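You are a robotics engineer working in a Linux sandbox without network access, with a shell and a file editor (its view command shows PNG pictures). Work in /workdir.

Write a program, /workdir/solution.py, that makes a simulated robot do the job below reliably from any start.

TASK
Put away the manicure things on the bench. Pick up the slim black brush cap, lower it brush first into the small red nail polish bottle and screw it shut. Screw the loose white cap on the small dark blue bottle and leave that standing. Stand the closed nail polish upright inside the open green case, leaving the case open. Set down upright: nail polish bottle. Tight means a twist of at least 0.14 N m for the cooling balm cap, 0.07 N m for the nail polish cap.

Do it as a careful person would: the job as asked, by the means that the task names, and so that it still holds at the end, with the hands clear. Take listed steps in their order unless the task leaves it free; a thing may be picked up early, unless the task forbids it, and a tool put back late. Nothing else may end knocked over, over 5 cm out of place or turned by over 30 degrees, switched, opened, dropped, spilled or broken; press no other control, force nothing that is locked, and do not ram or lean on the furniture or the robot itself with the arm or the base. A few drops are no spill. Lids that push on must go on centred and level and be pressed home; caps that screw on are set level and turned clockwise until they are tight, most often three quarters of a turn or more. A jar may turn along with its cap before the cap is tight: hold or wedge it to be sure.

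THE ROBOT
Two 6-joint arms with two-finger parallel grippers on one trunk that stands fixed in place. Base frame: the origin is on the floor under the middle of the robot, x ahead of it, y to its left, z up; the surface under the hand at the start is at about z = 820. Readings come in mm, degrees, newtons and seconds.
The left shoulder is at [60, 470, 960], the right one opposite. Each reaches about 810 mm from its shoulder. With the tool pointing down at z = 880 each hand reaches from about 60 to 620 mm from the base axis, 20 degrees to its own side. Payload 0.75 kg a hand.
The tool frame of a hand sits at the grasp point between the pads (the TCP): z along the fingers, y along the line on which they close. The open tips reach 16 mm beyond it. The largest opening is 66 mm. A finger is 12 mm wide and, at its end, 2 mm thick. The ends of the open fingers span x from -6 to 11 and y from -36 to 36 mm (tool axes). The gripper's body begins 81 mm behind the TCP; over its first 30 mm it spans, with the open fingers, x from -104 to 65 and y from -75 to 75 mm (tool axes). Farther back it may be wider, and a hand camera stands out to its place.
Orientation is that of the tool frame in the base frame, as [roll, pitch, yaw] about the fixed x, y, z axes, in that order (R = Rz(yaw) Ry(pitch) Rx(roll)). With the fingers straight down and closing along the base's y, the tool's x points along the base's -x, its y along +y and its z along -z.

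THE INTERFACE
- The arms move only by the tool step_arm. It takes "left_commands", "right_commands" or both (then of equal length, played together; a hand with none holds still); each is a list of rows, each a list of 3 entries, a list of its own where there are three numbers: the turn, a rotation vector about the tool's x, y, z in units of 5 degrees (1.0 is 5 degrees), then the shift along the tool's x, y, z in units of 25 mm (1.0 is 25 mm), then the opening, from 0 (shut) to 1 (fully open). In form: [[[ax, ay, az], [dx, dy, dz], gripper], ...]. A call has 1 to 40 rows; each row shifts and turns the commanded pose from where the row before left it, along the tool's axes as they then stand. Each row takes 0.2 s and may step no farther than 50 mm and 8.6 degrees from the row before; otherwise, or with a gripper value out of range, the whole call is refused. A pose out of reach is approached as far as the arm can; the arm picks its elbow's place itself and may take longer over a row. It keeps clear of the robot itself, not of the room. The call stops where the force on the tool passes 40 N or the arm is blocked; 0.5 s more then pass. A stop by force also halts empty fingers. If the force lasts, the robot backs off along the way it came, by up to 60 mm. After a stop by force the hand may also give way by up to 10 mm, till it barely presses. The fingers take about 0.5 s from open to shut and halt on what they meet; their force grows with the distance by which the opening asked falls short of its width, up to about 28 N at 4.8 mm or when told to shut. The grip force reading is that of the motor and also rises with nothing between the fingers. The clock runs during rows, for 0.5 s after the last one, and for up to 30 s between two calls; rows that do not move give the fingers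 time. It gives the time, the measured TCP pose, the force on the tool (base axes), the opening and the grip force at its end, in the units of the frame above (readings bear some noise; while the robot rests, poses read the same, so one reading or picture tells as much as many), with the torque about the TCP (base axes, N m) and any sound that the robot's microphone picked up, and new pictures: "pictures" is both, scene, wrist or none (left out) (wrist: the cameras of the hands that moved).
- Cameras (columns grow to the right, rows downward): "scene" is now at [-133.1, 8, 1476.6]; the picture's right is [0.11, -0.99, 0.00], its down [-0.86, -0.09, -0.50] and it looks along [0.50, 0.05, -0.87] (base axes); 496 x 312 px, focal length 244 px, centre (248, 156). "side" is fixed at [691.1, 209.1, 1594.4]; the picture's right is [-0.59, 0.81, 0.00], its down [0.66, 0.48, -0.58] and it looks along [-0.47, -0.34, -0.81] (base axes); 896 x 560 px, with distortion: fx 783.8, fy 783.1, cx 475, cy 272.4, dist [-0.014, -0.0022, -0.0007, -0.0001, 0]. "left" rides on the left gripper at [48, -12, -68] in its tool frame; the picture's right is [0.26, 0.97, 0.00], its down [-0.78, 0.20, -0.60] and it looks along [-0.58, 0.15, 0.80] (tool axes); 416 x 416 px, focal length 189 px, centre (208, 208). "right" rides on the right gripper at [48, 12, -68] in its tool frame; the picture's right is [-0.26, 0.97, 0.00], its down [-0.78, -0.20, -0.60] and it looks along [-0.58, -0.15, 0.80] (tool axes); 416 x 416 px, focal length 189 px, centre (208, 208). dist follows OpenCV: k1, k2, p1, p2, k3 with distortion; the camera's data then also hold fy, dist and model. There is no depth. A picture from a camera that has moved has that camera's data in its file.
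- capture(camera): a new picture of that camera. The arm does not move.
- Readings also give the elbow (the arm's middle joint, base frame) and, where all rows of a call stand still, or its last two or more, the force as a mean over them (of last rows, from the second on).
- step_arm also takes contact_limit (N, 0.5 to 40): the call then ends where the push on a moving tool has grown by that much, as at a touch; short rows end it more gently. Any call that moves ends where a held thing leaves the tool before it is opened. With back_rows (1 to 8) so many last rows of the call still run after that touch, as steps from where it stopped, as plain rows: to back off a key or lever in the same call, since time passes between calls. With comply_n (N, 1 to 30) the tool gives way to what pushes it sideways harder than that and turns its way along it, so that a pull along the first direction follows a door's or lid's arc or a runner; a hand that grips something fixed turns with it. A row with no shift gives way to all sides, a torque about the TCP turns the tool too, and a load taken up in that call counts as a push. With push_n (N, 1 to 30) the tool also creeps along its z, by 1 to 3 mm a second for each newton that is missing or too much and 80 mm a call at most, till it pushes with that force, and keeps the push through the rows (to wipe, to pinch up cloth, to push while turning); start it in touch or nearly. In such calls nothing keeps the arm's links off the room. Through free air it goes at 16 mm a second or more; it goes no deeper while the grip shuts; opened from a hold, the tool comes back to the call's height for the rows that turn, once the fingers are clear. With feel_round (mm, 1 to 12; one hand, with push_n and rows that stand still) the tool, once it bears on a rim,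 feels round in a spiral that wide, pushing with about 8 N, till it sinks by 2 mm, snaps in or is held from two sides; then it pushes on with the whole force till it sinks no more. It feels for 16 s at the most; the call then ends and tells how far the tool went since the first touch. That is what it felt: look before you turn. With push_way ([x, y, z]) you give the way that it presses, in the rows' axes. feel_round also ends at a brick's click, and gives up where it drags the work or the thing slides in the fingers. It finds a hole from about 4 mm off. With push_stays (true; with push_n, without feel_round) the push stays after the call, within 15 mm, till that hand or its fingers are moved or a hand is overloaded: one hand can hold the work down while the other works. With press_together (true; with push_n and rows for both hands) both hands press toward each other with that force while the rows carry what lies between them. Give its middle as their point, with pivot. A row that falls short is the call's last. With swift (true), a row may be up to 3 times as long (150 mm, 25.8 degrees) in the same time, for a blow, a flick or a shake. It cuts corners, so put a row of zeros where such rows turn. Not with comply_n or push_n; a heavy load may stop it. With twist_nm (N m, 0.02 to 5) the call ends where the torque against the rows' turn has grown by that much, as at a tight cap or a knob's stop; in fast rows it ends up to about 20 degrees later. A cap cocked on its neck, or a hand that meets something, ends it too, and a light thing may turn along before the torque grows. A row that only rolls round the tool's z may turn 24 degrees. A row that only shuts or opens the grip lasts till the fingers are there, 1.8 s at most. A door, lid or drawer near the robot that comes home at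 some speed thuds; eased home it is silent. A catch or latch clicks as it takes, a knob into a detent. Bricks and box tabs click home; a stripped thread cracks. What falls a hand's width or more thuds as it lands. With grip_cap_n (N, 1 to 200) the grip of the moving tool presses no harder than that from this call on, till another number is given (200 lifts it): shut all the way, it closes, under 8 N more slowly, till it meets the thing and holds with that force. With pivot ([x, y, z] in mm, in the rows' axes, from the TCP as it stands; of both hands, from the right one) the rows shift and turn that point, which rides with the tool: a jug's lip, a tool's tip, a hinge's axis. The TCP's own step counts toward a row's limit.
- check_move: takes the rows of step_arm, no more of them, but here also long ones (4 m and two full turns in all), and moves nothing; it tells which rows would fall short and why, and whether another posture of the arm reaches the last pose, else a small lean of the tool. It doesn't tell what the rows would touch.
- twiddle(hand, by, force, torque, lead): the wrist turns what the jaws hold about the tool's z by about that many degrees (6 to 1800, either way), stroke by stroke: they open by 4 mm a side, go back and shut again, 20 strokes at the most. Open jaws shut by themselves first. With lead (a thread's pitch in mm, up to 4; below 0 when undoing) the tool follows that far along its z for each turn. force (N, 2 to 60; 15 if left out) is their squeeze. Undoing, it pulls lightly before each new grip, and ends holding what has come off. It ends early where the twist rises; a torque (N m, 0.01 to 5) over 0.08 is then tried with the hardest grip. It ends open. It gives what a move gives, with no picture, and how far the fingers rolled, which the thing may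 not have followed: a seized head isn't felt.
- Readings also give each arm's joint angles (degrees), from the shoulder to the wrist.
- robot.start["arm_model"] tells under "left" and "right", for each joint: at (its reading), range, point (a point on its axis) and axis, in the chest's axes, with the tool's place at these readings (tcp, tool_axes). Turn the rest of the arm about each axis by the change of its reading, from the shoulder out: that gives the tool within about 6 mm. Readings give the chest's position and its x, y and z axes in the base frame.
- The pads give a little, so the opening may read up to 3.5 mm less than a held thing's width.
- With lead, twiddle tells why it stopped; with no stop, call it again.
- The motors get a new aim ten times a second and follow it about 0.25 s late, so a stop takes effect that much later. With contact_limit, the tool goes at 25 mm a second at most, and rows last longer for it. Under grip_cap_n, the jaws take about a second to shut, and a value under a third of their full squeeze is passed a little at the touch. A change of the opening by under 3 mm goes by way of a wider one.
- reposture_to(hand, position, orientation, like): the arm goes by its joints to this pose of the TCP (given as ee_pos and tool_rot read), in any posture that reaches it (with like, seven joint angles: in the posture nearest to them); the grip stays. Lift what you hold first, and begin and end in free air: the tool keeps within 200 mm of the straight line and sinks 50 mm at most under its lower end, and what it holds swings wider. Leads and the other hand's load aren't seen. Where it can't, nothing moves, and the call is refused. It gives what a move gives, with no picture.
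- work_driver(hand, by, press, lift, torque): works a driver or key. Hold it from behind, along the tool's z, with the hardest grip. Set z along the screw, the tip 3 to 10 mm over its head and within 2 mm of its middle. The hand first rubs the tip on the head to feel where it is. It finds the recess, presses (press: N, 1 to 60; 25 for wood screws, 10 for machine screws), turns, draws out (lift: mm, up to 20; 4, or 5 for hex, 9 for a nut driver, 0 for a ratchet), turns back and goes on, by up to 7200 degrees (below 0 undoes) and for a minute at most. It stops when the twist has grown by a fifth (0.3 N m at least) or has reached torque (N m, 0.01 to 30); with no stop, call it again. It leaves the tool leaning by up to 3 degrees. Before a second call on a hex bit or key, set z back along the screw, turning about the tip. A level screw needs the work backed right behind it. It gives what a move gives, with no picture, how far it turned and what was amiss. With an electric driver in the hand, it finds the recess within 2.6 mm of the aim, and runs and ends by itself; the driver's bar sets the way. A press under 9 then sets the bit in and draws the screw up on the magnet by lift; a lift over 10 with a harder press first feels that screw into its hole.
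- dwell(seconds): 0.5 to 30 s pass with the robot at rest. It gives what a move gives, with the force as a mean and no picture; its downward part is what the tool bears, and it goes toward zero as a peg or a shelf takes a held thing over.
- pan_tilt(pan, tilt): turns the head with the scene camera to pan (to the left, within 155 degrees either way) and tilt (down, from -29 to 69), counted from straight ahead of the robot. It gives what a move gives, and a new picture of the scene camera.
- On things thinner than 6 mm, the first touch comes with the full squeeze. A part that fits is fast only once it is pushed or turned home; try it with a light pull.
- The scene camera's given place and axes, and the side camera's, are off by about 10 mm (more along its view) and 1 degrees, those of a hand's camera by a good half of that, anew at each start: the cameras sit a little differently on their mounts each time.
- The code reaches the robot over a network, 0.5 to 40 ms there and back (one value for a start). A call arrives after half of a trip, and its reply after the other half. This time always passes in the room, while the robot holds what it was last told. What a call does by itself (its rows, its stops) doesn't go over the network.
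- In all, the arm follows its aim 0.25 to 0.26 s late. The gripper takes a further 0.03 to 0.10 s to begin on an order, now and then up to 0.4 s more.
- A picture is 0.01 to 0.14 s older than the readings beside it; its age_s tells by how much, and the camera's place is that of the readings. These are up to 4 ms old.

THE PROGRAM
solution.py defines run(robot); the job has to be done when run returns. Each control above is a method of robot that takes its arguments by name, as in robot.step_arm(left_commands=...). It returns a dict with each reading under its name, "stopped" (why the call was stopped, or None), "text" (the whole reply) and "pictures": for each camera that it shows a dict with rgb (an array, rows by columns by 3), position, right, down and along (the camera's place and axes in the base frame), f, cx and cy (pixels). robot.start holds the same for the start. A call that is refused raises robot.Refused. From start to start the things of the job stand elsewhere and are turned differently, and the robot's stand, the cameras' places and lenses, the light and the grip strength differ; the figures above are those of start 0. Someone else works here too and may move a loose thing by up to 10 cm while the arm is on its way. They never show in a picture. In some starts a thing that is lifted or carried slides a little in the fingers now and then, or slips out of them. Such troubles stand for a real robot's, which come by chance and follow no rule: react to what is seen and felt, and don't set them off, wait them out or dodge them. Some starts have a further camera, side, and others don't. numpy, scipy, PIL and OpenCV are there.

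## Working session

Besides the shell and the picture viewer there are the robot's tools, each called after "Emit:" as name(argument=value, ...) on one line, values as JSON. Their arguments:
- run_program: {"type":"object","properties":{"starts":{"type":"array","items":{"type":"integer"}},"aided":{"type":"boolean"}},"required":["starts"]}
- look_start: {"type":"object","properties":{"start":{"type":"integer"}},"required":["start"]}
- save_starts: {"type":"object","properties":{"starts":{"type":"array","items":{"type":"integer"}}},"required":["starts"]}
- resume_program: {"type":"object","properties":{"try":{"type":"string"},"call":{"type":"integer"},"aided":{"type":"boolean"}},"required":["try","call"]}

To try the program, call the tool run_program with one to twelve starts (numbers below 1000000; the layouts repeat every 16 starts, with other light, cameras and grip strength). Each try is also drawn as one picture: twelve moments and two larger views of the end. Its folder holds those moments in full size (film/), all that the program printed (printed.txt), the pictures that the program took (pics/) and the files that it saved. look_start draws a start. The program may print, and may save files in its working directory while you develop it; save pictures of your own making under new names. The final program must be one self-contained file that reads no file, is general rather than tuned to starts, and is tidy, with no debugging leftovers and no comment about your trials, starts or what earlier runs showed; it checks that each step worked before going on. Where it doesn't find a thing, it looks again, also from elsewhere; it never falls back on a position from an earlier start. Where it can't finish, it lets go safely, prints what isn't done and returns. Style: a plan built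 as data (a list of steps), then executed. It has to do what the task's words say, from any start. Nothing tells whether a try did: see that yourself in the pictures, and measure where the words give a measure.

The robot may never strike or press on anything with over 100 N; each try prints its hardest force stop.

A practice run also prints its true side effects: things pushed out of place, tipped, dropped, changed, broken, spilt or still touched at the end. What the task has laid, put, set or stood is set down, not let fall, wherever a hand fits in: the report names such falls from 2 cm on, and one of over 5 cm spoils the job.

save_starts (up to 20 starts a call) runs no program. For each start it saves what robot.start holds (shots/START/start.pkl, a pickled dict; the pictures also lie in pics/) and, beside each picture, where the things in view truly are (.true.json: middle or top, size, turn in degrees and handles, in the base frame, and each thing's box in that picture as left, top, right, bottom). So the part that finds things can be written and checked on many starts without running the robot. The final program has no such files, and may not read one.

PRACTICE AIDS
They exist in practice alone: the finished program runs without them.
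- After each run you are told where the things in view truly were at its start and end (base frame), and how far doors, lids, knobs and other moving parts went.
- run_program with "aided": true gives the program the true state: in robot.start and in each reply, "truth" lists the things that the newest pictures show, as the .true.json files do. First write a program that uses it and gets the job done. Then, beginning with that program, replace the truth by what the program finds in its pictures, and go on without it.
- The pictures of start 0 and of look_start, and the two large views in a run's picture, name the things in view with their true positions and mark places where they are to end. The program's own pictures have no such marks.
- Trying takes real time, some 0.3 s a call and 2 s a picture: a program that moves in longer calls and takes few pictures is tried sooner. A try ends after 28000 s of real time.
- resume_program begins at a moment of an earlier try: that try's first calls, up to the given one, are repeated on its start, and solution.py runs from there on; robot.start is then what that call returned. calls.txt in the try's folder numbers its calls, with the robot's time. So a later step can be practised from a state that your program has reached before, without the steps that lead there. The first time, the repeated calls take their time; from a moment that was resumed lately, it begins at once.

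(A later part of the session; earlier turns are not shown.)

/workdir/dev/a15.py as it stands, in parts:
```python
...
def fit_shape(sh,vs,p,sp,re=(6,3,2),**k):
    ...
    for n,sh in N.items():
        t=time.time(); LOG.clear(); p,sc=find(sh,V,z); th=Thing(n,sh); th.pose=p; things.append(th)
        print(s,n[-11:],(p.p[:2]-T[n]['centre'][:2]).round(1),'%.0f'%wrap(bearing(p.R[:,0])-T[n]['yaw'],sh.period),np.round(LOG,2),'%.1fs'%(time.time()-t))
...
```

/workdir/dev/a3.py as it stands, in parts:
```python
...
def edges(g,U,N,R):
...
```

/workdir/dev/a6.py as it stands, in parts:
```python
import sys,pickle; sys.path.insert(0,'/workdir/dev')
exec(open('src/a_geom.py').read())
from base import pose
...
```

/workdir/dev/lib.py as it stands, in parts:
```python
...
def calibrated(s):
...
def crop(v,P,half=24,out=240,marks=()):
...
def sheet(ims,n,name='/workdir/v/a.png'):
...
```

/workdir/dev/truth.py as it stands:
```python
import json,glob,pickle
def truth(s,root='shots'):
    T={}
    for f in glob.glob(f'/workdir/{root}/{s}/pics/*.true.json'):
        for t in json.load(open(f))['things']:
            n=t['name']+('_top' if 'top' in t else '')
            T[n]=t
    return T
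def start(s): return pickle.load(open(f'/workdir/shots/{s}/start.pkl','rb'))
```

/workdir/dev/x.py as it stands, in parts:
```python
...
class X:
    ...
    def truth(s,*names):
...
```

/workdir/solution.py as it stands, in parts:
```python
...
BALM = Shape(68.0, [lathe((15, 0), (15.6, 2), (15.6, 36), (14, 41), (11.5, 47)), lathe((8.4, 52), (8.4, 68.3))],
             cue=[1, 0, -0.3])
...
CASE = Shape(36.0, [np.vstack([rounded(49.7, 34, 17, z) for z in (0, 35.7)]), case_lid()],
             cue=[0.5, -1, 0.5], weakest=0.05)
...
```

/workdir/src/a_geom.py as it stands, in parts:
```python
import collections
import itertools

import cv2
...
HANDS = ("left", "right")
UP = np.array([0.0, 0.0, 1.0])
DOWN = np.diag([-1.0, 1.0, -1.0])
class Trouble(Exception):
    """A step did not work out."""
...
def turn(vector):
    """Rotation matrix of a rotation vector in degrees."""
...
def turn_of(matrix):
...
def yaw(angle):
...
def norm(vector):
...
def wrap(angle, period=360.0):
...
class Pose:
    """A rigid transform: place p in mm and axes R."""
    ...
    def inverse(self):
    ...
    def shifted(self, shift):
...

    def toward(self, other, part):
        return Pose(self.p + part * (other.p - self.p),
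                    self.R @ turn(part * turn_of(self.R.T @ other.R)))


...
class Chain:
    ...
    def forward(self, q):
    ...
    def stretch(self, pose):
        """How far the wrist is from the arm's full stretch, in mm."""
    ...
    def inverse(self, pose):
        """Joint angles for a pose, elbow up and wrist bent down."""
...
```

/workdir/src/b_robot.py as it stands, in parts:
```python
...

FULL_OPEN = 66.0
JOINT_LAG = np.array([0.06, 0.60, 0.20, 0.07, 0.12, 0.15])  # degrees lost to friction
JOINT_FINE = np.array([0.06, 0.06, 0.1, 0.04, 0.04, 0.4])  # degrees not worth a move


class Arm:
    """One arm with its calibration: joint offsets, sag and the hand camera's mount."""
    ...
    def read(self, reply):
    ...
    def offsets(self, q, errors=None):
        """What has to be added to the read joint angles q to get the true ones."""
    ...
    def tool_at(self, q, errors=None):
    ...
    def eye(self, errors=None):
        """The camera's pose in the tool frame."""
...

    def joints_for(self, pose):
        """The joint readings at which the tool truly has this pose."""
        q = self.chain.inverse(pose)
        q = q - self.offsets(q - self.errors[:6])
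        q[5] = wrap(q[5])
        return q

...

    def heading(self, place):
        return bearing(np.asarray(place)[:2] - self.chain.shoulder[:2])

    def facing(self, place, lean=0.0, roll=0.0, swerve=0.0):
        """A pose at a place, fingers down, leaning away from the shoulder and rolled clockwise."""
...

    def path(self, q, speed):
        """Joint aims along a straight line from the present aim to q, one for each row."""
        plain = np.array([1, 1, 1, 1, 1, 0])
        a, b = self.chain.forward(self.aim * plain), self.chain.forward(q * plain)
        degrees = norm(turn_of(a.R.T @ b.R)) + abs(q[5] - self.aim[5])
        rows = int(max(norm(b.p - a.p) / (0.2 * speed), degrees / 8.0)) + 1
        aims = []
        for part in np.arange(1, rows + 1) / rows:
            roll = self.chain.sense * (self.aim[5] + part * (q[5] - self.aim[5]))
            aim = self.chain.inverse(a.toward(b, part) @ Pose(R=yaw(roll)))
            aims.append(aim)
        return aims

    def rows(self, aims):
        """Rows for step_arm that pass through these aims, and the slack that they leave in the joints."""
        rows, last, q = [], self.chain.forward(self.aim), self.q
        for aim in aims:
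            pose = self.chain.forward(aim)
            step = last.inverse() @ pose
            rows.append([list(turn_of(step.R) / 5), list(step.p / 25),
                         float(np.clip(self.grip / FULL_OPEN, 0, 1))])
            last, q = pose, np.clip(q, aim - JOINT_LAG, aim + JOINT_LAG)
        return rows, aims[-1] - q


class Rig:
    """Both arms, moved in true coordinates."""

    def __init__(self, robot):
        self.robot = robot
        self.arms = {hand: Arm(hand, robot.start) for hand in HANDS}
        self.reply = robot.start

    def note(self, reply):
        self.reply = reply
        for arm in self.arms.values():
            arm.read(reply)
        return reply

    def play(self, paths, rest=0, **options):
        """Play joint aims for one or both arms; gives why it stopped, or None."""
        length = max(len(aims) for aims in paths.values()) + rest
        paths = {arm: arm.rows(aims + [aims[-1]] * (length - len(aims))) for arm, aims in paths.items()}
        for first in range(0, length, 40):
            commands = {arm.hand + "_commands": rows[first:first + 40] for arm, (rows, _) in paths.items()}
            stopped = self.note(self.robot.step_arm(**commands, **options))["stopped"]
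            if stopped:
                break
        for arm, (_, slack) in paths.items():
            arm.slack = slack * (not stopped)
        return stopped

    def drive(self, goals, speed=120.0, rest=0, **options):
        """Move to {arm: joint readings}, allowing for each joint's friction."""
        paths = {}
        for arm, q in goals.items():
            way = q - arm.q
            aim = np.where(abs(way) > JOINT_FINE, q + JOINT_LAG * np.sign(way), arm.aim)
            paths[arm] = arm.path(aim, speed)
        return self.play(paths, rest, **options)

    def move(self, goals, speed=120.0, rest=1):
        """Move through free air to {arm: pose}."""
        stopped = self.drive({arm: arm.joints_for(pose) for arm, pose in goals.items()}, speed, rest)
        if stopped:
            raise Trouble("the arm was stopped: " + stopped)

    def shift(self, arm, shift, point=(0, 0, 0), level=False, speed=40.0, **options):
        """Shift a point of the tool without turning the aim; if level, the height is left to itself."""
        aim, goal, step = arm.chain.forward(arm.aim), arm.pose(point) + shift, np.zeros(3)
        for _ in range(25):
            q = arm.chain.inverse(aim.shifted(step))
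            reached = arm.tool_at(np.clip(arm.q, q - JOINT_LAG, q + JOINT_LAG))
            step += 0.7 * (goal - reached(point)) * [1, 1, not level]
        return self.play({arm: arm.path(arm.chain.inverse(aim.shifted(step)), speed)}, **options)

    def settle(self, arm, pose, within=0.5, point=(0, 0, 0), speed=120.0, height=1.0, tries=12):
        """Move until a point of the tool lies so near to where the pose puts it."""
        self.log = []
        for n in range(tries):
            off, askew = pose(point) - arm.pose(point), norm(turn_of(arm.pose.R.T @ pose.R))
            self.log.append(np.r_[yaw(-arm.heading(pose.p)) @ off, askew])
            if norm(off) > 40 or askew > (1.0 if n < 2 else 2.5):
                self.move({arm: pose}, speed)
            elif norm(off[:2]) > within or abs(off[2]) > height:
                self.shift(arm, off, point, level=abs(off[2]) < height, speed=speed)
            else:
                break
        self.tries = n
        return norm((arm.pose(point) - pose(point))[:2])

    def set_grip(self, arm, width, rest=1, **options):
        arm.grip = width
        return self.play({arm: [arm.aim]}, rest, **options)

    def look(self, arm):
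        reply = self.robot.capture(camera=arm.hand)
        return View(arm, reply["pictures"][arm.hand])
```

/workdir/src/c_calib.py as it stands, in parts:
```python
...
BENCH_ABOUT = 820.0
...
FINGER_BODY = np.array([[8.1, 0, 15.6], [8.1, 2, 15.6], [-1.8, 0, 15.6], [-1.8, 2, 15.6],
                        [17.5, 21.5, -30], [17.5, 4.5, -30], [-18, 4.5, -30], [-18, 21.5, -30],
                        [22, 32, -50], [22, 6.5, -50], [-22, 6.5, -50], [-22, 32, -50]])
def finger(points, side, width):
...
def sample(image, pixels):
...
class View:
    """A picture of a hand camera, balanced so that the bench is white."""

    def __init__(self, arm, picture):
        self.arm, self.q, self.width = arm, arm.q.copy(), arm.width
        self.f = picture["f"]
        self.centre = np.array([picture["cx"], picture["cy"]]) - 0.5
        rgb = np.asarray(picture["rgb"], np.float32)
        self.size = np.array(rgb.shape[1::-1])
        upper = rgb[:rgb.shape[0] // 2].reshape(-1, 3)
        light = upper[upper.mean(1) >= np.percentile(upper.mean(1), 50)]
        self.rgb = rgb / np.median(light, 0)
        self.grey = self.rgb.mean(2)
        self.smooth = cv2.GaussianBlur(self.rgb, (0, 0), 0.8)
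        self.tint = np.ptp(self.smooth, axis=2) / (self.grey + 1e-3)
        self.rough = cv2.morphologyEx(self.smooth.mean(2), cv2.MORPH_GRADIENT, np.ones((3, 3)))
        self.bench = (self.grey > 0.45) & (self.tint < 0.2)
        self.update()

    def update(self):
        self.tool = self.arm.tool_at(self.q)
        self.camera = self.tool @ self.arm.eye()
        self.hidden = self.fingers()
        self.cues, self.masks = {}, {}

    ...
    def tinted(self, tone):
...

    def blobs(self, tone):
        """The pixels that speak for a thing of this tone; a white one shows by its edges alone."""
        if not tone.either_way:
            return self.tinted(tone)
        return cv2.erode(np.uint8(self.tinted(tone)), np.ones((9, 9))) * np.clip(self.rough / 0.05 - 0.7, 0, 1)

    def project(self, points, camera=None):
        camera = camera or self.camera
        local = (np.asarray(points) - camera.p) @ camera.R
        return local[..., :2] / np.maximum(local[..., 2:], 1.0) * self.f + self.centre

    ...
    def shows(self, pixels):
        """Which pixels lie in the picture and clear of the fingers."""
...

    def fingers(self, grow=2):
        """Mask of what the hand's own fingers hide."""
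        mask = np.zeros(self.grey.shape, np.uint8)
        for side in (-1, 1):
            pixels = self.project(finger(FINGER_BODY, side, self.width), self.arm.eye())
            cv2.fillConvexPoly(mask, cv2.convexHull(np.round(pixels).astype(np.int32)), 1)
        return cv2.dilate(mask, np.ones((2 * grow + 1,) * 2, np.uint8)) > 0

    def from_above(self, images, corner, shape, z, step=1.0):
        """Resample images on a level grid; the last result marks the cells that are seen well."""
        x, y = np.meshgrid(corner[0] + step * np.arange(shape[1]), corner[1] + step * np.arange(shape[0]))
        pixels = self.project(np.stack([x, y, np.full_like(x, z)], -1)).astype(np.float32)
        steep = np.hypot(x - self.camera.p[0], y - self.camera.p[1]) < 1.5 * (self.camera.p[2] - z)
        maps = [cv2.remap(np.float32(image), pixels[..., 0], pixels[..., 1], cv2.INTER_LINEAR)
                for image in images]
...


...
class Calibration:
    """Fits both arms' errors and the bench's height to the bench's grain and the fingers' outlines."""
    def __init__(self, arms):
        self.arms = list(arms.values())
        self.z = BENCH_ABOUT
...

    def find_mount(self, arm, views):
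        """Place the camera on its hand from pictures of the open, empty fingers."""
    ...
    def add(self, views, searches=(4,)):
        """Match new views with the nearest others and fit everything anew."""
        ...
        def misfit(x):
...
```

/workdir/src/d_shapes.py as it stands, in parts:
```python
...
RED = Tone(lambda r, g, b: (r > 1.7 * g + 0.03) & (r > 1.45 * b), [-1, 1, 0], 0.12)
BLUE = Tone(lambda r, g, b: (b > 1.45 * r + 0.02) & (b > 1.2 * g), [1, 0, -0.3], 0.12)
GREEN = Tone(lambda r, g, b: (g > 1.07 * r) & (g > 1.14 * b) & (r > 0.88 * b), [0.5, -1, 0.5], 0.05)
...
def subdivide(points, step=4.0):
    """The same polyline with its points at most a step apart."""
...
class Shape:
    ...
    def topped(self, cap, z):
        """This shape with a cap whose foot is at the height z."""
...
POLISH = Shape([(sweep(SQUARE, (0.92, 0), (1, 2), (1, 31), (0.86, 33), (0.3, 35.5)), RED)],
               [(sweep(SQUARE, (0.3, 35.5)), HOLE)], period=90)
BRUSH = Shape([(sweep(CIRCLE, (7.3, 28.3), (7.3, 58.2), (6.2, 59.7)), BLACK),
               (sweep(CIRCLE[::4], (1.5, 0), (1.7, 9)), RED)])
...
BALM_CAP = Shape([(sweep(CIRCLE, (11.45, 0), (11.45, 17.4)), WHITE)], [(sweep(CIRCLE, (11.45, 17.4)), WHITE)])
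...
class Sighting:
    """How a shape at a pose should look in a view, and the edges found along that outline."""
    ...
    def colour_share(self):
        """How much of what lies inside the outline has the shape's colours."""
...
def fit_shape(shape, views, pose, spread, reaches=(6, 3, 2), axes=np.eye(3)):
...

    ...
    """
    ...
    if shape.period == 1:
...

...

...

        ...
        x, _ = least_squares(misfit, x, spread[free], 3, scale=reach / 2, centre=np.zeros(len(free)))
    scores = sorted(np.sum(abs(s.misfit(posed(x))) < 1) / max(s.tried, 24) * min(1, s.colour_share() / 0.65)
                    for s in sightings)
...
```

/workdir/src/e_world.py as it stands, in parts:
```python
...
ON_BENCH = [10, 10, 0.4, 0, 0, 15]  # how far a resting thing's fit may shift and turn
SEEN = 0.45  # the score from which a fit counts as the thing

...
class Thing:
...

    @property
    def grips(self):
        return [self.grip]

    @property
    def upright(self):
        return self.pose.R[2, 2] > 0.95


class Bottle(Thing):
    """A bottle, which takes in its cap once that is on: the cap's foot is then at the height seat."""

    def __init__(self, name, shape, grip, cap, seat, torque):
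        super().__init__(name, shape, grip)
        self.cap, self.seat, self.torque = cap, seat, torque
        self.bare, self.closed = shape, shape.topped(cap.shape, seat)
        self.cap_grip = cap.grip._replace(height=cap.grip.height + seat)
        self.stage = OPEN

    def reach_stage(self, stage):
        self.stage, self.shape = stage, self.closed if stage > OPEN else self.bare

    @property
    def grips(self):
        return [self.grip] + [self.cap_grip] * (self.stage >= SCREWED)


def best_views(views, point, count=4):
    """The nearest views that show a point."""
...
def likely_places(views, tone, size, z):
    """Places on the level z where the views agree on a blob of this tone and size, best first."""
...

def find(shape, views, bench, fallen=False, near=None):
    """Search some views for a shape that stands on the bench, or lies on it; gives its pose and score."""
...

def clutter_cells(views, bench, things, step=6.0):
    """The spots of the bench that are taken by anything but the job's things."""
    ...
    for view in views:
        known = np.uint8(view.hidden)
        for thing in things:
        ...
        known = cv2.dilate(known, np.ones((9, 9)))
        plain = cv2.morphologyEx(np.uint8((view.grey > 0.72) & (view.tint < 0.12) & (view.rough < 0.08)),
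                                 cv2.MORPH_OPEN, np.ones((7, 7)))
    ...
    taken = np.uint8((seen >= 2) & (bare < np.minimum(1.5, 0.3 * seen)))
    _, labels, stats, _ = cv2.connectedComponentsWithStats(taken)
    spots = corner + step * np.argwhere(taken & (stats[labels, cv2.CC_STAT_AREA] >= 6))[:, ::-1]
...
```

```bash
cd /workdir && cat > dev/a16.py <<'E'
exec(open('/workdir/dev/lib.py').read())
ims=[]
for s in (0,6,10,12,14):
    arms,Vs,z=calibrated(s); V=[v for v in Vs if v.tag in ('survey','roll')]; V=V[:10]+V[10::2][:3]+V[11::2][:3]; T=truth(s)
    c=np.r_[T['cooling balm cap']['centre'][:2],z+17.4]
    vs=best_views(V,c,7); row=[]
    for v in vs:
        im=v.from_above([v.rgb],c[:2]-40,(160,160),z+17.4,.5)[0]; row.append(np.uint8(np.clip(im*200,0,255)))
    row+=[row[0]*0]*(7-len(row)); ims+=row
sheet(ims,7)
E
python3 dev/a16.py
```

```text
(no output)
```

View /workdir/v/a.png

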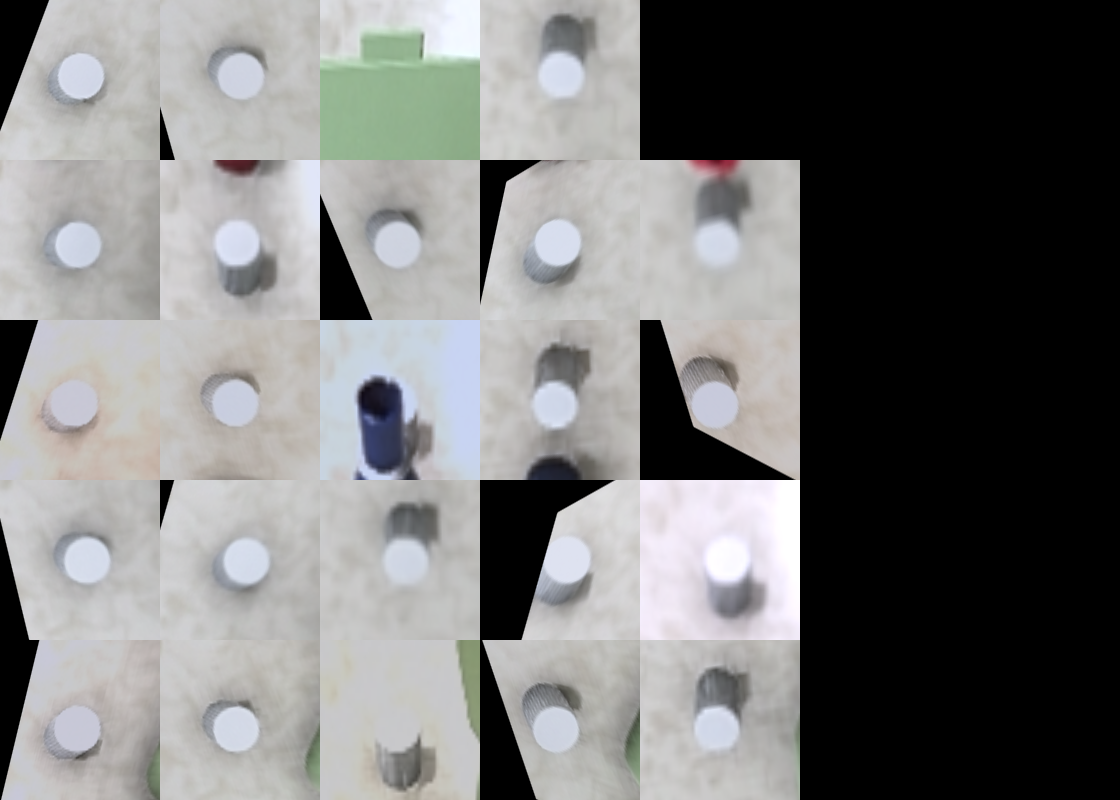

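```bash
cd /workdir && python3 - <<'E'
import re
p='src/c_calib.py'; s=open(p).read()
old=s[s.index('    def blobs(self, tone):'):s.index('    def project(self, points')]
new='''    def blobs(self, tone):
        """The pixels that speak for a thing of this tone; a white one is lighter than the bench around it."""
        if not tone.either_way:
            return np.float32(self.tinted(tone))
        blue = self.smooth[..., 2]
        around = cv2.medianBlur(np.uint8(np.clip(blue * 160, 0, 255)), 51) / 160
        return np.float32(self.tinted(tone) * (around > 0.7) * np.clip((blue / around - 1.03) / 0.06, 0, 1))

'''
s=s.replace(old,new).replace("(blue / around - 1.03)","(blue - around - 0.03)"); open(p,'w').write(s)
p='src/e_world.py'; s=open(p).read()
old=s[s.index('def find(shape'):s.index('def clutter_cells')]
new='''def overlap_fits(shape, views, rests):
    """Shift each resting pose to where most of the shape falls on its colour; the best come first."""
    points = np.vstack([part for part, tone in shape.parts if tone is shape.parts[0][1]])
    points = points[np.linspace(0, len(points) - 1, 90).astype(int)]
    steps = np.linspace(-1, 1, 11) * shape.radius
    shifts = np.array(list(itertools.product(steps, steps, [0])))
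    clouds = np.array([rest(points) for rest in rests])[:, None] + shifts[:, None]
    right, seen = 0.0, 20.0
    for view in views:
        pixels = view.project(clouds)
        shown = view.shows(pixels)
        right += np.sum(sample(view.blobs(shape.parts[0][1]), pixels) * shown, -1)
        seen += shown.sum(-1)
    share = right / seen
    return [rests[i].shifted(shifts[share[i].argmax()]) for i in np.argsort(-share.max(1))]


def find(shape, views, bench, fallen=False, near=None, within=300):
    """Search some views for a shape that stands on the bench, or lies on it; gives its pose and score."""
    core, tone = shape.parts[0]
    middle = UP * (core[:, 2].min() + core[:, 2].max()) / 2
    if fallen:
        rests = [Pose(UP * shape.radius, yaw(angle) @ turn([0, 90, 0])) for angle in range(0, 360, 20)]
    else:
        rests = [Pose(R=yaw(angle)) for angle in range(0, shape.period, 15)]
    level = rests[0](middle)[2] * (1 + tone.either_way)
    places = likely_places(views, tone, shape.radius, bench + level)
    places = [place for place in places if near is None or norm((place - near)[:2]) < within]
    best = None, 0.0
    for place in places[:5]:
        nearest = best_views(views, place)
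        starts = [rest.shifted(np.r_[(place - rest(middle))[:2], bench]) for rest in rests]
        if len(starts) > 6 and nearest:
            starts = overlap_fits(shape, nearest, starts)[:4]
        fits = [fit_shape(shape, nearest[:3], start, ON_BENCH, (7, 4)) for start in starts]
        fit = fit_shape(shape, nearest, max(fits, key=lambda fit: fit[1])[0], ON_BENCH, (3, 2))
        best = max(best, fit, key=lambda fit: fit[1])
        if best[1] > SURE:
            break
    return best


'''
s=s.replace(old,new).replace("SEEN = 0.45  # the score from which a fit counts as the thing","SEEN, SURE = 0.45, 0.7  # the scores from which a fit counts as the thing, and beyond doubt"); open(p,'w').write(s)
E
sed -i 's/^ims=\[\]/ims=[]; SURE=2/' dev/a15.py; python3 dev/a15.py
```

```text
0 lish bottle [-1.3 -3.7] -3 [0.95 0.05 0.04 0.05 0.02] 0.6s
0  polish cap [-1.8 -3.1] 0 [0.23 0.84 0.08 0.11 0.07] 0.3s
0 balm bottle [ 0.4 -3.2] 0 [0.59 0.73 0.   0.  ] 0.2s
0 ng balm cap [ 0.3 -2.1] 0 [0.93 0.49 0.29 0.3  0.47] 0.5s
0 l soap case [ 2.6 -2.5] -1 [0.78 0.  ] 0.8s
6 lish bottle [-1.1  2.2] -3 [0.91 0.03 0.03 0.02 0.03] 0.6s
6  polish cap [-1.5  2.2] 0 [0.04 0.   0.71 0.01 0.03] 0.2s
6 balm bottle [-1.7  1.7] 0 [0.76 0.55 0.54 0.09 0.03] 0.2s
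6 ng balm cap [-1.6  1.8] 0 [0.95 0.36 0.44 0.2  0.18] 0.4s
6 l soap case [-1.5  1.6] 0 [0.78] 0.4s
10 lish bottle [-2.  2.] 1 [0.88 0.05 0.05 0.05 0.04] 0.5s
10  polish cap [-2.2  1.7] 0 [0.81 0.1  0.02 0.04 0.1 ] 0.2s
10 balm bottle [-2.8  1.4] 0 [0.6] 0.1s
10 ng balm cap [-3.   1.5] 0 [0.91 0.63 0.22 0.27 0.5 ] 0.3s
10 l soap case [-2.8  2. ] -0 [0.76 0.01] 0.6s
12 lish bottle [3.6 0.2] 3 [0.96 0.03 0.02 0.02 0.02] 0.6s
12  polish cap [ 4.  -0.4] 0 [0.84 0.16 0.04 0.04 0.11] 0.2s
12 balm bottle [3.4 0.4] 0 [0.62 0.51] 0.2s
12 ng balm cap [3.3 0.2] 0 [0.92 0.3  0.51 0.12 0.42] 0.4s
12 l soap case [3.2 0.8] 0 [0.9] 0.4s
14 lish bottle [-0.9  5.2] 2 [0.99 0.05 0.06 0.06 0.04] 0.6s
14  polish cap [-0.4  5.3] 0 [0.86 0.12 0.1  0.09 0.06] 0.3s
14 balm bottle [-2.6  5.3] 0 [0.86 0.29 0.02 0.   0.03] 0.3s
14 ng balm cap [-2.   4.4] 0 [0.96 0.59 0.23 0.45 0.44] 0.4s
14 l soap case [-2.   5.2] 1 [0.6 0. ] 0.6s
```

View /workdir/v/a.png

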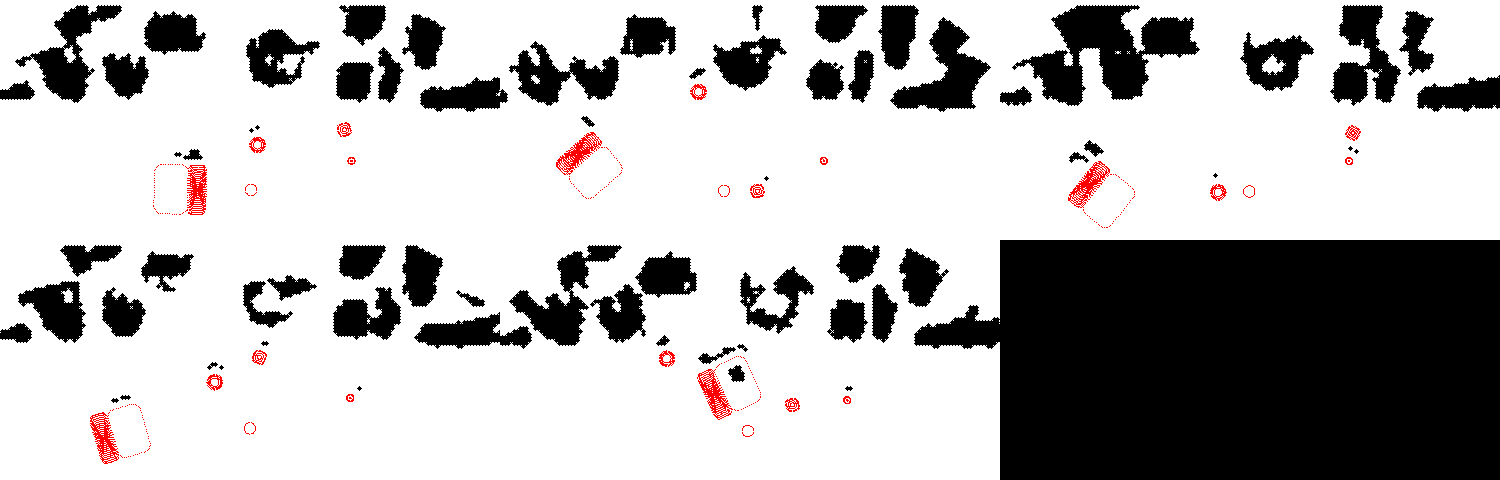

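```bash
cd /workdir && cat > dev/a17.py <<'E'
exec(open('/workdir/dev/lib.py').read())
ims=[]
for s,sh in ((10,BALM),(12,BALM),(0,BALM),(14,CASE)):
    arms,Vs,z=calibrated(s); V=[v for v in Vs if v.tag in ('survey','roll')]; V=V[:10]+V[10::2][:3]+V[11::2][:3]
    p,sc=find(sh,V,z)
    for v in best_views(V,p(sh.middle)):
        S=Sighting(sh,p,v,2); m=abs(S.misfit(p))<1; d=norm(p(sh.middle)-v.camera.p)
        im=crop(v,p(sh.middle),sh.height*.75*189/d*1.1,280,[(S.edges[m],(0,255,0)),(S.edges[~m],(255,0,0))])
        cv2.putText(im,'%d/%d %.2f'%(m.sum(),S.tried,S.colour_share()),(3,14),0,.5,(255,0,255),1); ims.append(im)
sheet(ims,4)
E
python3 dev/a17.py
```

```text
(no output)
```

View /workdir/v/a.png

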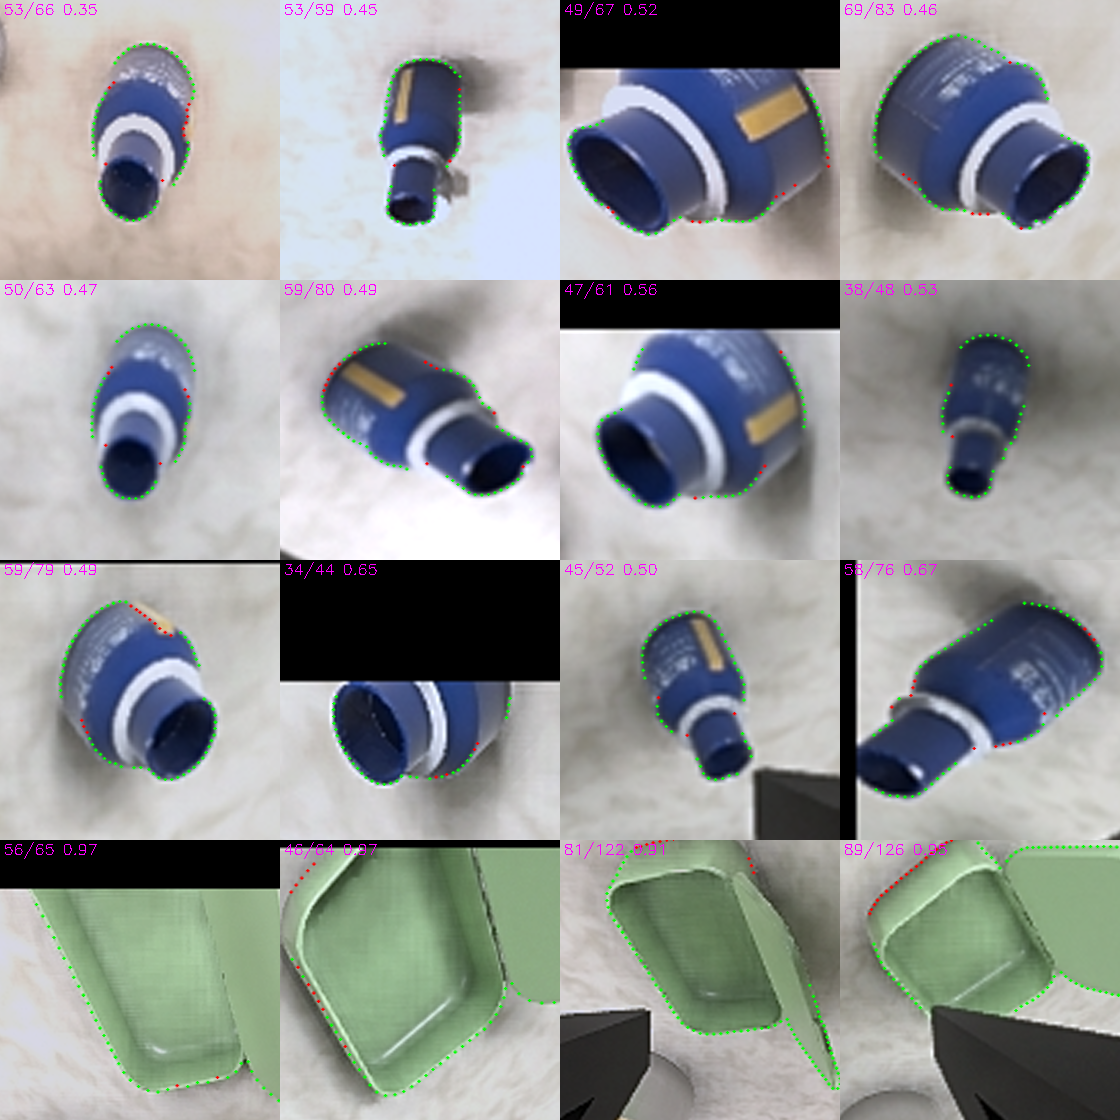

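```bash
cd /workdir && python3 - <<'E'
p='src/d_shapes.py'; s=open(p).read()
s=s.replace("(b > 1.45 * r + 0.02) & (b > 1.2 * g), [1, 0, -0.3]","(b > 1.22 * r + 0.02) & (b > 1.12 * g) & (r < 0.7), [1, 0, -0.3]").replace("s.colour_share() / 0.65","s.colour_share() / 0.6")
s+='''

def best_fit(shape, views, starts, spread, axes=np.eye(3)):
    """The best of the fits from several starting poses; an earlier start wins a near tie."""
    fits = [fit_shape(shape, views, start, spread, (7, 4, 2), axes) for start in starts]
    top = max(score for _, score in fits)
    return next(fit for fit in fits if fit[1] >= top - 0.03)
'''
open(p,'w').write(s)

p='src/a_geom.py'; s=open(p).read()
s=s.replace("import collections\n","import collections\nimport copy\n")
s=s.replace('''    def toward(self, other, part):''','''    def backed(self, distance):
        return self.shifted(-distance * self.R[:, 2])

    def toward(self, other, part):''')
open(p,'w').write(s)

p='src/c_calib.py'; s=open(p).read()
s=s.replace('''    def __init__(self, arm, picture):
        self.arm, self.q, self.width = arm, arm.q.copy(), arm.width
''','''    def __init__(self, arm, picture):
        self.arm, self.q, self.width = arm, arm.q.copy(), arm.width
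''')
old=s[s.index("    def fingers(self, grow=2):"):s.index("    def from_above(")]
new='''    def cover(self, clouds):
        """Mask of what some convex clouds of points hide."""
        mask = np.zeros(self.grey.shape, np.uint8)
        for cloud in clouds:
            if np.min((cloud - self.camera.p) @ self.camera.R[:, 2]) > 5:
                cv2.fillConvexPoly(mask, cv2.convexHull(np.int32(np.round(self.project(cloud)))), 1)
        return cv2.dilate(mask, np.ones((5, 5), np.uint8)) > 0

    def behind(self, clouds):
        """This view with more of it counted as hidden."""
        view = copy.copy(self)
        view.hidden, view.masks = self.hidden | self.cover(clouds), {}
        return view

'''
s=s.replace(old,new).replace("self.hidden = self.fingers()","self.hidden = self.cover([self.tool(finger(FINGER_BODY, side, self.width)) for side in (-1, 1)])")
open(p,'w').write(s)

p='src/b_robot.py'; s=open(p).read()
old=s[s.index("    def joints_for(self, pose):"):s.index("    def heading(self, place):")]
new='''    @property
    def roll(self):
        """How far the last joint has turned clockwise."""
        return self.chain.sense * self.q[5]

    def joints_for(self, pose):
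        """The joint readings at which the tool truly has this pose."""
        q = self.chain.inverse(pose)
        q = q - self.offsets(q - self.errors[:6])
        q[5] = wrap(q[5])
        return q

    def strain(self, pose):
        """How awkward a pose is for the arm: near 0 if easy, BLOCKED or more if out of reach."""
        spare = self.chain.stretch(pose)
        if not 10 < spare < 400:
            return BLOCKED
        q = self.joints_for(pose)
        low, high = self.chain.limits.T
        if q[4] < 16 or abs(q[3]) > 75 or np.any((q < low + 4) | (q > high - 4)):
            return BLOCKED
        return (max(0, 35 - spare) / 25) ** 2 + 0.4 * (q[3] / 60) ** 2 + (max(0, 35 - q[4]) / 25) ** 2

    def reaches(self, pose):
        return self.strain(pose) < BLOCKED

'''
s=s.replace(old,new)
old=s[s.index("    def path(self, q, speed):"):s.index("    def rows(self, aims):")]
new='''    def path(self, q, speed, start=None):
        """Joint aims along a straight line from the present aim to q, one for each row."""
        start = self.aim if start is None else start
        plain = np.array([1, 1, 1, 1, 1, 0])
        a, b = self.chain.forward(start * plain), self.chain.forward(q * plain)
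        swung, rolled = norm(turn_of(a.R.T @ b.R)), abs(q[5] - start[5])
        rows = int(max(norm(b.p - a.p) / (0.2 * speed), (swung + rolled) / 8.0)) + 1
        aims = []
        for part in np.arange(1, rows + 1) / rows:
            roll = self.chain.sense * (start[5] + part * (q[5] - start[5]))
            aims.append(self.chain.inverse(a.toward(b, part) @ Pose(R=yaw(roll))))
        return aims

    def path_to(self, q, speed, start=None):
        """Joint aims that end at the readings q, allowing for each joint's friction."""
        way = q - (self.q if start is None else start)
        kept = self.aim if start is None else q
        return self.path(np.where(abs(way) > JOINT_FINE, q + JOINT_LAG * np.sign(way), kept), speed, start)

'''
s=s.replace(old,new)
old=s[s.index("class Rig:"):]
new='''class Rig:
    """Both arms, moved in true coordinates."""

    def __init__(self, robot):
        self.robot = robot
        self.arms = [Arm(hand, robot.start) for hand in HANDS]

    def other(self, arm):
        return self.arms[arm is self.arms[0]]

    def play(self, paths, rest=0, **options):
        """Play joint aims for one or both arms."""
        length = max(len(aims) for aims in paths.values()) + rest
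        paths = {arm: arm.rows(aims + [aims[-1]] * (length - len(aims))) for arm, aims in paths.items()}
        for first in range(0, length, 40):
            commands = {arm.hand + "_commands": rows[first:first + 40] for arm, (rows, _) in paths.items()}
            try:
                reply = self.robot.step_arm(**commands, **options)
            except self.robot.Refused as refusal:
                raise Trouble(f"a move was refused: {refusal}")
            for arm in self.arms:
                arm.read(reply)
            for arm, (_, slack) in paths.items():
                arm.slack = slack * (not reply["stopped"])
            if reply["stopped"]:
                raise Trouble("a move was stopped: " + reply["stopped"])

    def move(self, goals, speed=120.0, rest=1):
        """Move in a straight line to {arm: pose}."""
        self.play({arm: arm.path_to(arm.joints_for(pose), speed) for arm, pose in goals.items()}, rest)

    def shift(self, arm, shift, point=(0, 0, 0), level=False, speed=40.0):
        """Shift a point of the tool without turning the aim; if level, the height is left to itself."""
        aim, goal, step = arm.chain.forward(arm.aim), arm.pose(point) + shift, np.zeros(3)
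        for _ in range(25):
            q = arm.chain.inverse(aim.shifted(step))
            reached = arm.tool_at(np.clip(arm.q, q - JOINT_LAG, q + JOINT_LAG))
            step += 0.7 * (goal - reached(point)) * [1, 1, not level]
        self.play({arm: arm.path(arm.chain.inverse(aim.shifted(step)), speed)})

    def settle(self, arm, pose, within=0.6, height=1.2, point=(0, 0, 0), speed=50.0, tries=9):
        """Move until a point of the tool lies so near to where the pose puts it, across and in height."""
        bearing_up = arm.force[2]
        for n in range(tries):
            off, askew = pose(point) - arm.pose(point), norm(turn_of(arm.pose.R.T @ pose.R))
            if norm(off) > 40 or askew > (1.2 if n < 2 else 3.0):
                self.move({arm: pose}, speed)
            elif norm(off[:2]) > within or abs(off[2]) > height:
                self.shift(arm, off, point, level=abs(off[2]) < height, speed=speed)
            else:
                return
            if arm.force[2] > max(bearing_up, 0) + 24:
                self.shift(arm, UP * 6)
                raise Trouble("the hand met something")

    def twist(self, arm, degrees, **options):
        """Roll the tool clockwise; gives the torque against that."""
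        self.play({arm: arm.path(arm.aim + np.eye(6)[5] * arm.chain.sense * degrees, 50)}, 1, **options)
        return -arm.moment @ arm.pose.R[:, 2]

    def set_grip(self, arm, width):
        arm.grip = width
        self.play({arm: [arm.aim]}, 3)

    def look(self, arm):
        return View(arm, self.robot.capture(camera=arm.hand)["pictures"][arm.hand])
'''
s=s.replace(old,new).replace("FULL_OPEN = 66.0\n","FULL_OPEN = 66.0\nBLOCKED = 10.0  # the cost from which a pose or a way counts as impossible\nROLL_END = 166.0\n")
open(p,'w').write(s)
p='src/c_calib.py'; s=open(p).read()
s=s.replace("self.arms = list(arms.values())","self.arms = arms"); open(p,'w').write(s)
E
cat > src/e_search.py <<'E'


# ------------------------------------------------------- searching the bench

ON_BENCH = [10, 10, 0.4, 0, 0, 15]  # how far a resting thing's fit may shift and turn
SEEN, SURE = 0.45, 0.7  # the scores from which a fit counts as the thing, and beyond doubt


E
python3 - <<'E'
s=open('/workdir/src/e_world.py').read()
body=s[s.index('def best_views'):]
old=body[body.index("    _, labels, stats, _ = cv2.conn"):]
new='''    count, labels = cv2.connectedComponents(taken)
    own = cKDTree(np.vstack([thing.pose(thing.shape.points)[:, :2] for thing in things]))
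    patches = [corner + step * np.argwhere(labels == label)[:, ::-1] for label in range(1, count)]
    patches = [patch for patch in patches if len(patch) >= 6 and own.query(patch)[0].max() > 48]
    spots = np.vstack(patches + [corner])
    return spots[own.query(spots)[0] > 16]
'''
body=body.replace(old,new)
old=body[body.index("        known = np.uint8(view.hidden)"):body.index("        plain = cv2.morph")]
new='''        known = view.hidden | view.cover([thing.pose(thing.shape.points) for thing in things])
        known = cv2.dilate(np.uint8(known), np.ones((5, 5)))
'''
body=body.replace(old,new)
open('/workdir/src/e_search.py','a').write(body)
E
rm src/e_world.py
cat > src/f_space.py <<'E'


# ------------------------------------------------------------- keeping clear

LOW_CLUTTER, TALL_CLUTTER = 92.0, 185.0  # other things surely reach the first height and may reach the second


def box(x, y, z, step=12.0):
    """Points on the faces of a box."""
    axes = [np.linspace(low, high, int((high - low) / step) + 2) for low, high in (x, y, z)]
    grid = np.array(list(itertools.product(*axes)))
    return grid[np.any((grid == grid.min(0)) | (grid == grid.max(0)), 1)]


PALM = np.vstack([box((-106, -25), (-30, 30), (-124, -85)), box((-25, 25), (-75, 75), (-111, -81)),
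                  box((33, 65), (-30, 30), (-111, -52)), box((-40, 40), (-40, 40), (-220, -111), 20)])
FINGER = np.vstack([subdivide([[tip, y * 2, 15.6], [x * 18, 4.5 + y * 17, -30], [x * 22, 6.5 + y * 35, -81]], 6)
                    for x, tip in ((-1, -1.8), (0, 3.1), (1, 8.1)) for y in (0, 1)])


class Body:
    """A hand and its load as points in the tool frame, with the gaps they keep to things and to the bench."""

    def __init__(self, width, load=np.zeros((0, 3))):
        fingers = np.vstack([finger(FINGER, side, width) for side in (-1, 1)])
        self.points = np.vstack([PALM, fingers, load])
        self.gaps = np.r_[np.full(len(PALM), 11.0), 4.5 - fingers[:, 2] / 16, np.full(len(load), 4.0)]
        self.floors = np.r_[np.full(len(PALM), 10.0), np.full(len(fingers), 1.0), np.full(len(load), -9.0)]


class Space:
    """What a hand has to keep clear of: the bench, the clutter on it and some clouds of points."""

    def __init__(self, bench, clutter, clouds):
        self.bench, self.clutter, self.solids = bench, cKDTree(clutter), cKDTree(np.vstack(clouds))

    def risk(self, body, pose, comfort=14.0):
        """0 where a body has room, 1 where it barely has, BLOCKED or more where it may touch."""
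        points = pose(body.points)
        heights = points[:, 2] - self.bench
        beside = self.clutter.query(points[:, :2], distance_upper_bound=40)[0] - body.gaps
        apart = self.solids.query(points, distance_upper_bound=40)[0] - body.gaps
        room = min(apart.min(), np.min(beside[heights < LOW_CLUTTER], initial=40))
        depth = max(-room, np.max(body.floors - heights))
        if depth > 0:
            return BLOCKED + depth
        lowest = np.min(heights[beside < 3], initial=TALL_CLUTTER)
        return max(0, 1 - room / comfort) ** 2 + 3 * np.sqrt((TALL_CLUTTER - lowest) / (TALL_CLUTTER - LOW_CLUTTER))

    def room(self, places):
        """How far places on the bench lie from everything else."""
        low = self.solids.data[self.solids.data[:, 2] < self.bench + 110, :2]
        return cKDTree(np.vstack([low, self.clutter.data])).query(np.asarray(places)[..., :2])[0]


def cheapest(options, further, limit=BLOCKED):
    """Of (cost, option) pairs, the one that is cheapest once further(option) is added; or (limit, None)."""
    best = limit, None
    for cost, option in sorted(options, key=lambda pair: pair[0]):
        if cost >= best[0] - 0.03:
            break
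        best = min(best, (cost + further(option), option), key=lambda pair: pair[0])
    return best
E
cat > src/g_world.py <<'E'


# ------------------------------------------------------ what is on the bench

OPEN, CAPPED, SCREWED, TIGHT = range(4)

# Where the fingers take a thing: the height on its axis, the width there, and whether it has flats.
Grip = collections.namedtuple("Grip", "height width square")

# The hands' places for a look over the whole bench: x, y of the left, y of the right.
SURVEY = [(310, 70, -320), (310, 200, -200), (310, 330, -70), (410, 330, -90), (410, 90, -300)]


class Thing:
    """One of the job's things. It rests at a pose, or an arm holds it, or it is lost from sight."""

    def __init__(self, name, shape, grip=None):
        self.name, self.shape, self.grip = name, shape, grip
        self.rest = self.arm = self.in_hand = None
        self.lost = True

    @property
    def pose(self):
        return self.arm.pose @ self.in_hand if self.arm else self.rest

    @property
    def middle(self):
        return self.pose(self.shape.middle)

    @property
    def upright(self):
        return self.pose.R[2, 2] > 0.95

    @property
    def grips(self):
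        return [self.grip]

    def hand_to(self, arm, pose=None):
        """Note that an arm holds it from now on, or that none does."""
        self.rest = pose or self.pose
        self.arm, self.in_hand = arm, arm and arm.pose.inverse() @ self.rest


class Bottle(Thing):
    """A bottle, which takes in its cap once that is on: the cap's foot is then at the height seat."""

    def __init__(self, name, shape, grip, cap, seat, torque):
        super().__init__(name, shape, grip)
        self.cap, self.seat, self.torque = cap, seat, torque
        self.bare, self.closed = shape, shape.topped(cap.shape, seat)
        self.cap_grip = cap.grip._replace(height=cap.grip.height + seat)
        self.stage, self.home = OPEN, None

    def reach_stage(self, stage):
        self.stage, self.shape = stage, self.closed if stage > OPEN else self.bare

    @property
    def grips(self):
        return [self.grip] + [self.cap_grip] * (self.stage >= SCREWED)


class World:
    """What is known about the bench and the things on it."""

    def __init__(self, rig):
        self.rig = rig
        brush = Thing("brush cap", BRUSH, Grip(45, 14.6, False))
        cap = Thing("white cap", BALM_CAP, Grip(11, 22.9, False))
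        self.polish = Bottle("nail polish", POLISH, Grip(16, 26.2, True), brush, seat=9.0, torque=0.07)
        self.balm = Bottle("blue bottle", BALM, Grip(21, 31.2, False), cap, seat=52.0, torque=0.14)
        self.case = Thing("green case", CASE)
        self.z, self.clutter = BENCH_ABOUT, None
        self.recent = collections.deque(maxlen=2)

    @property
    def things(self):
        bottles = [self.polish, self.balm]
        return bottles + [bottle.cap for bottle in bottles if bottle.stage == OPEN] + [self.case]

    @property
    def placed(self):
        return [thing for thing in self.things if thing.pose]

    def load(self, arm):
        return next((thing for thing in self.things if thing.arm is arm), None)

    def body(self, arm):
        thing = self.load(arm)
        return Body(arm.width, thing.in_hand(thing.shape.points[::3])) if thing else Body(arm.width)

    def space(self, arm=None, without=()):
        """The obstacles, less some things; for an arm, with the other hand and less its own load."""
        clouds = [thing.pose(thing.shape.points) for thing in self.placed
                  if thing not in without and not (arm and thing.arm is arm)]
        if arm:
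            other = self.rig.other(arm)
            clouds.append(other.pose(Body(other.width).points))
        return Space(self.z, self.clutter, clouds)

    def look(self, arm):
        other = self.rig.other(arm)
        view = self.rig.look(arm).behind([other.pose(finger(FINGER_BODY, side, other.width)) for side in (-1, 1)])
        self.recent.append(view)
        return view

    def survey(self):
        """Look over the whole bench with both hands."""
        views, (left, right) = [], self.rig.arms
        tilted = turn([0, -20, 0]) @ DOWN
        for x, y_left, y_right in SURVEY:
            goals = {left: Pose([x, y_left, self.z + 210], tilted), right: Pose([x, y_right, self.z + 210], tilted)}
            self.rig.move(goals, 170, 2)
            views += [self.rig.look(arm) for arm in goals]
        return views

    def calibrate(self):
        """Fit the arms' errors to pictures from many postures, and find everything in the same pictures."""
        views, close = self.survey(), []
        for roll, width in ((-100, FULL_OPEN), (0, 45), (100, FULL_OPEN)):
            for arm in self.rig.arms:
                arm.grip = width
            self.rig.move({arm: arm.facing([350, 200 * arm.side, self.z + 160], roll=-arm.side * roll)
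                           for arm in self.rig.arms}, 170, 2)
            close += [self.rig.look(arm) for arm in self.rig.arms]
        calibration = Calibration(self.rig.arms)
        for arm in self.rig.arms:
            calibration.find_mount(arm, [view for view in close if view.arm is arm])
        calibration.add(views + close, (28, 4))
        self.z = calibration.z
        for thing in self.things:
            self.search(thing, views + close, SEEN)
        self.clutter = clutter_cells(views + close, self.z, self.placed)
        self.balm.home = self.balm.pose

    def views_of(self, thing, views):
        """The views, with whatever stands before the thing counted as hidden."""
        def nearer(view):
            return [other.pose(points) for other in self.placed for points, _ in other.shape.parts
                    if other is not thing and not other.lost
                    and norm(other.pose(points.mean(0)) - view.camera.p) < norm(thing.middle - view.camera.p)]
        return [view.behind(nearer(view)) for view in views]

    def confirm(self, thing, views):
        """Fit a resting thing anew; it is lost if the views don't show it there."""
        starts = [thing.pose] + [thing.pose @ Pose(R=yaw(a)) for a in (-30, 30) if thing.shape.period == 90]
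        pose, score = best_fit(thing.shape, self.views_of(thing, views), starts[:1 + 2 * thing.upright], ON_BENCH)
        if score < SEEN:
            thing.lost = True
            raise Trouble(f"the {thing.name} is not where it was")
        thing.rest = pose

    def confirm_held(self, thing, views):
        """Fit anew how a thing sits in the fingers, where it may have slid."""
        tool = thing.arm.pose
        starts = [thing.pose.shifted(-UP * slide) for slide in (0, 7, 14, 21)]
        pose, score = best_fit(thing.shape, self.views_of(thing, views), starts, [3, 0.7, 5, 1, 5, 3], tool.R)
        if score < 0.75 * SEEN:
            raise Trouble(f"the {thing.name} can't be made out in the fingers")
        thing.hand_to(thing.arm, pose)

    def search(self, thing, views, least, within=300):
        """Look for a lost thing in some views, standing or lying; tells whether it was found."""
        near = thing.pose and thing.pose.p
        pose, score = find(thing.shape, views, self.z, False, near, within)
        if score < SURE and thing.grip:
            pose, score = max((pose, score), find(thing.shape, views, self.z, True, near, within),
                              key=lambda fit: fit[1])
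        if score >= least:
            thing.rest, thing.lost = pose, False
        return score >= least
E
sed -i 's/^N=/from collections import namedtuple\nN=/; s/th.pose=p/th.rest=p/' dev/a15.py; python3 dev/a15.py | grep -E "balm bottle"
```

```text
0 balm bottle [ 0.4 -3.2] 0 [0.63 0.86 0.   0.  ] 0.2s
6 balm bottle [-1.7  1.7] 0 [0.56 0.78 0.11 0.  ] 0.1s
10 balm bottle [-2.8  1.4] 0 [0.82 0.54] 0.1s
12 balm bottle [3.4 0.4] 0 [0.79 0.57] 0.1s
14 balm bottle [-2.6  5.3] 0 [0.91 0.56 0.   0.04] 0.1s
```

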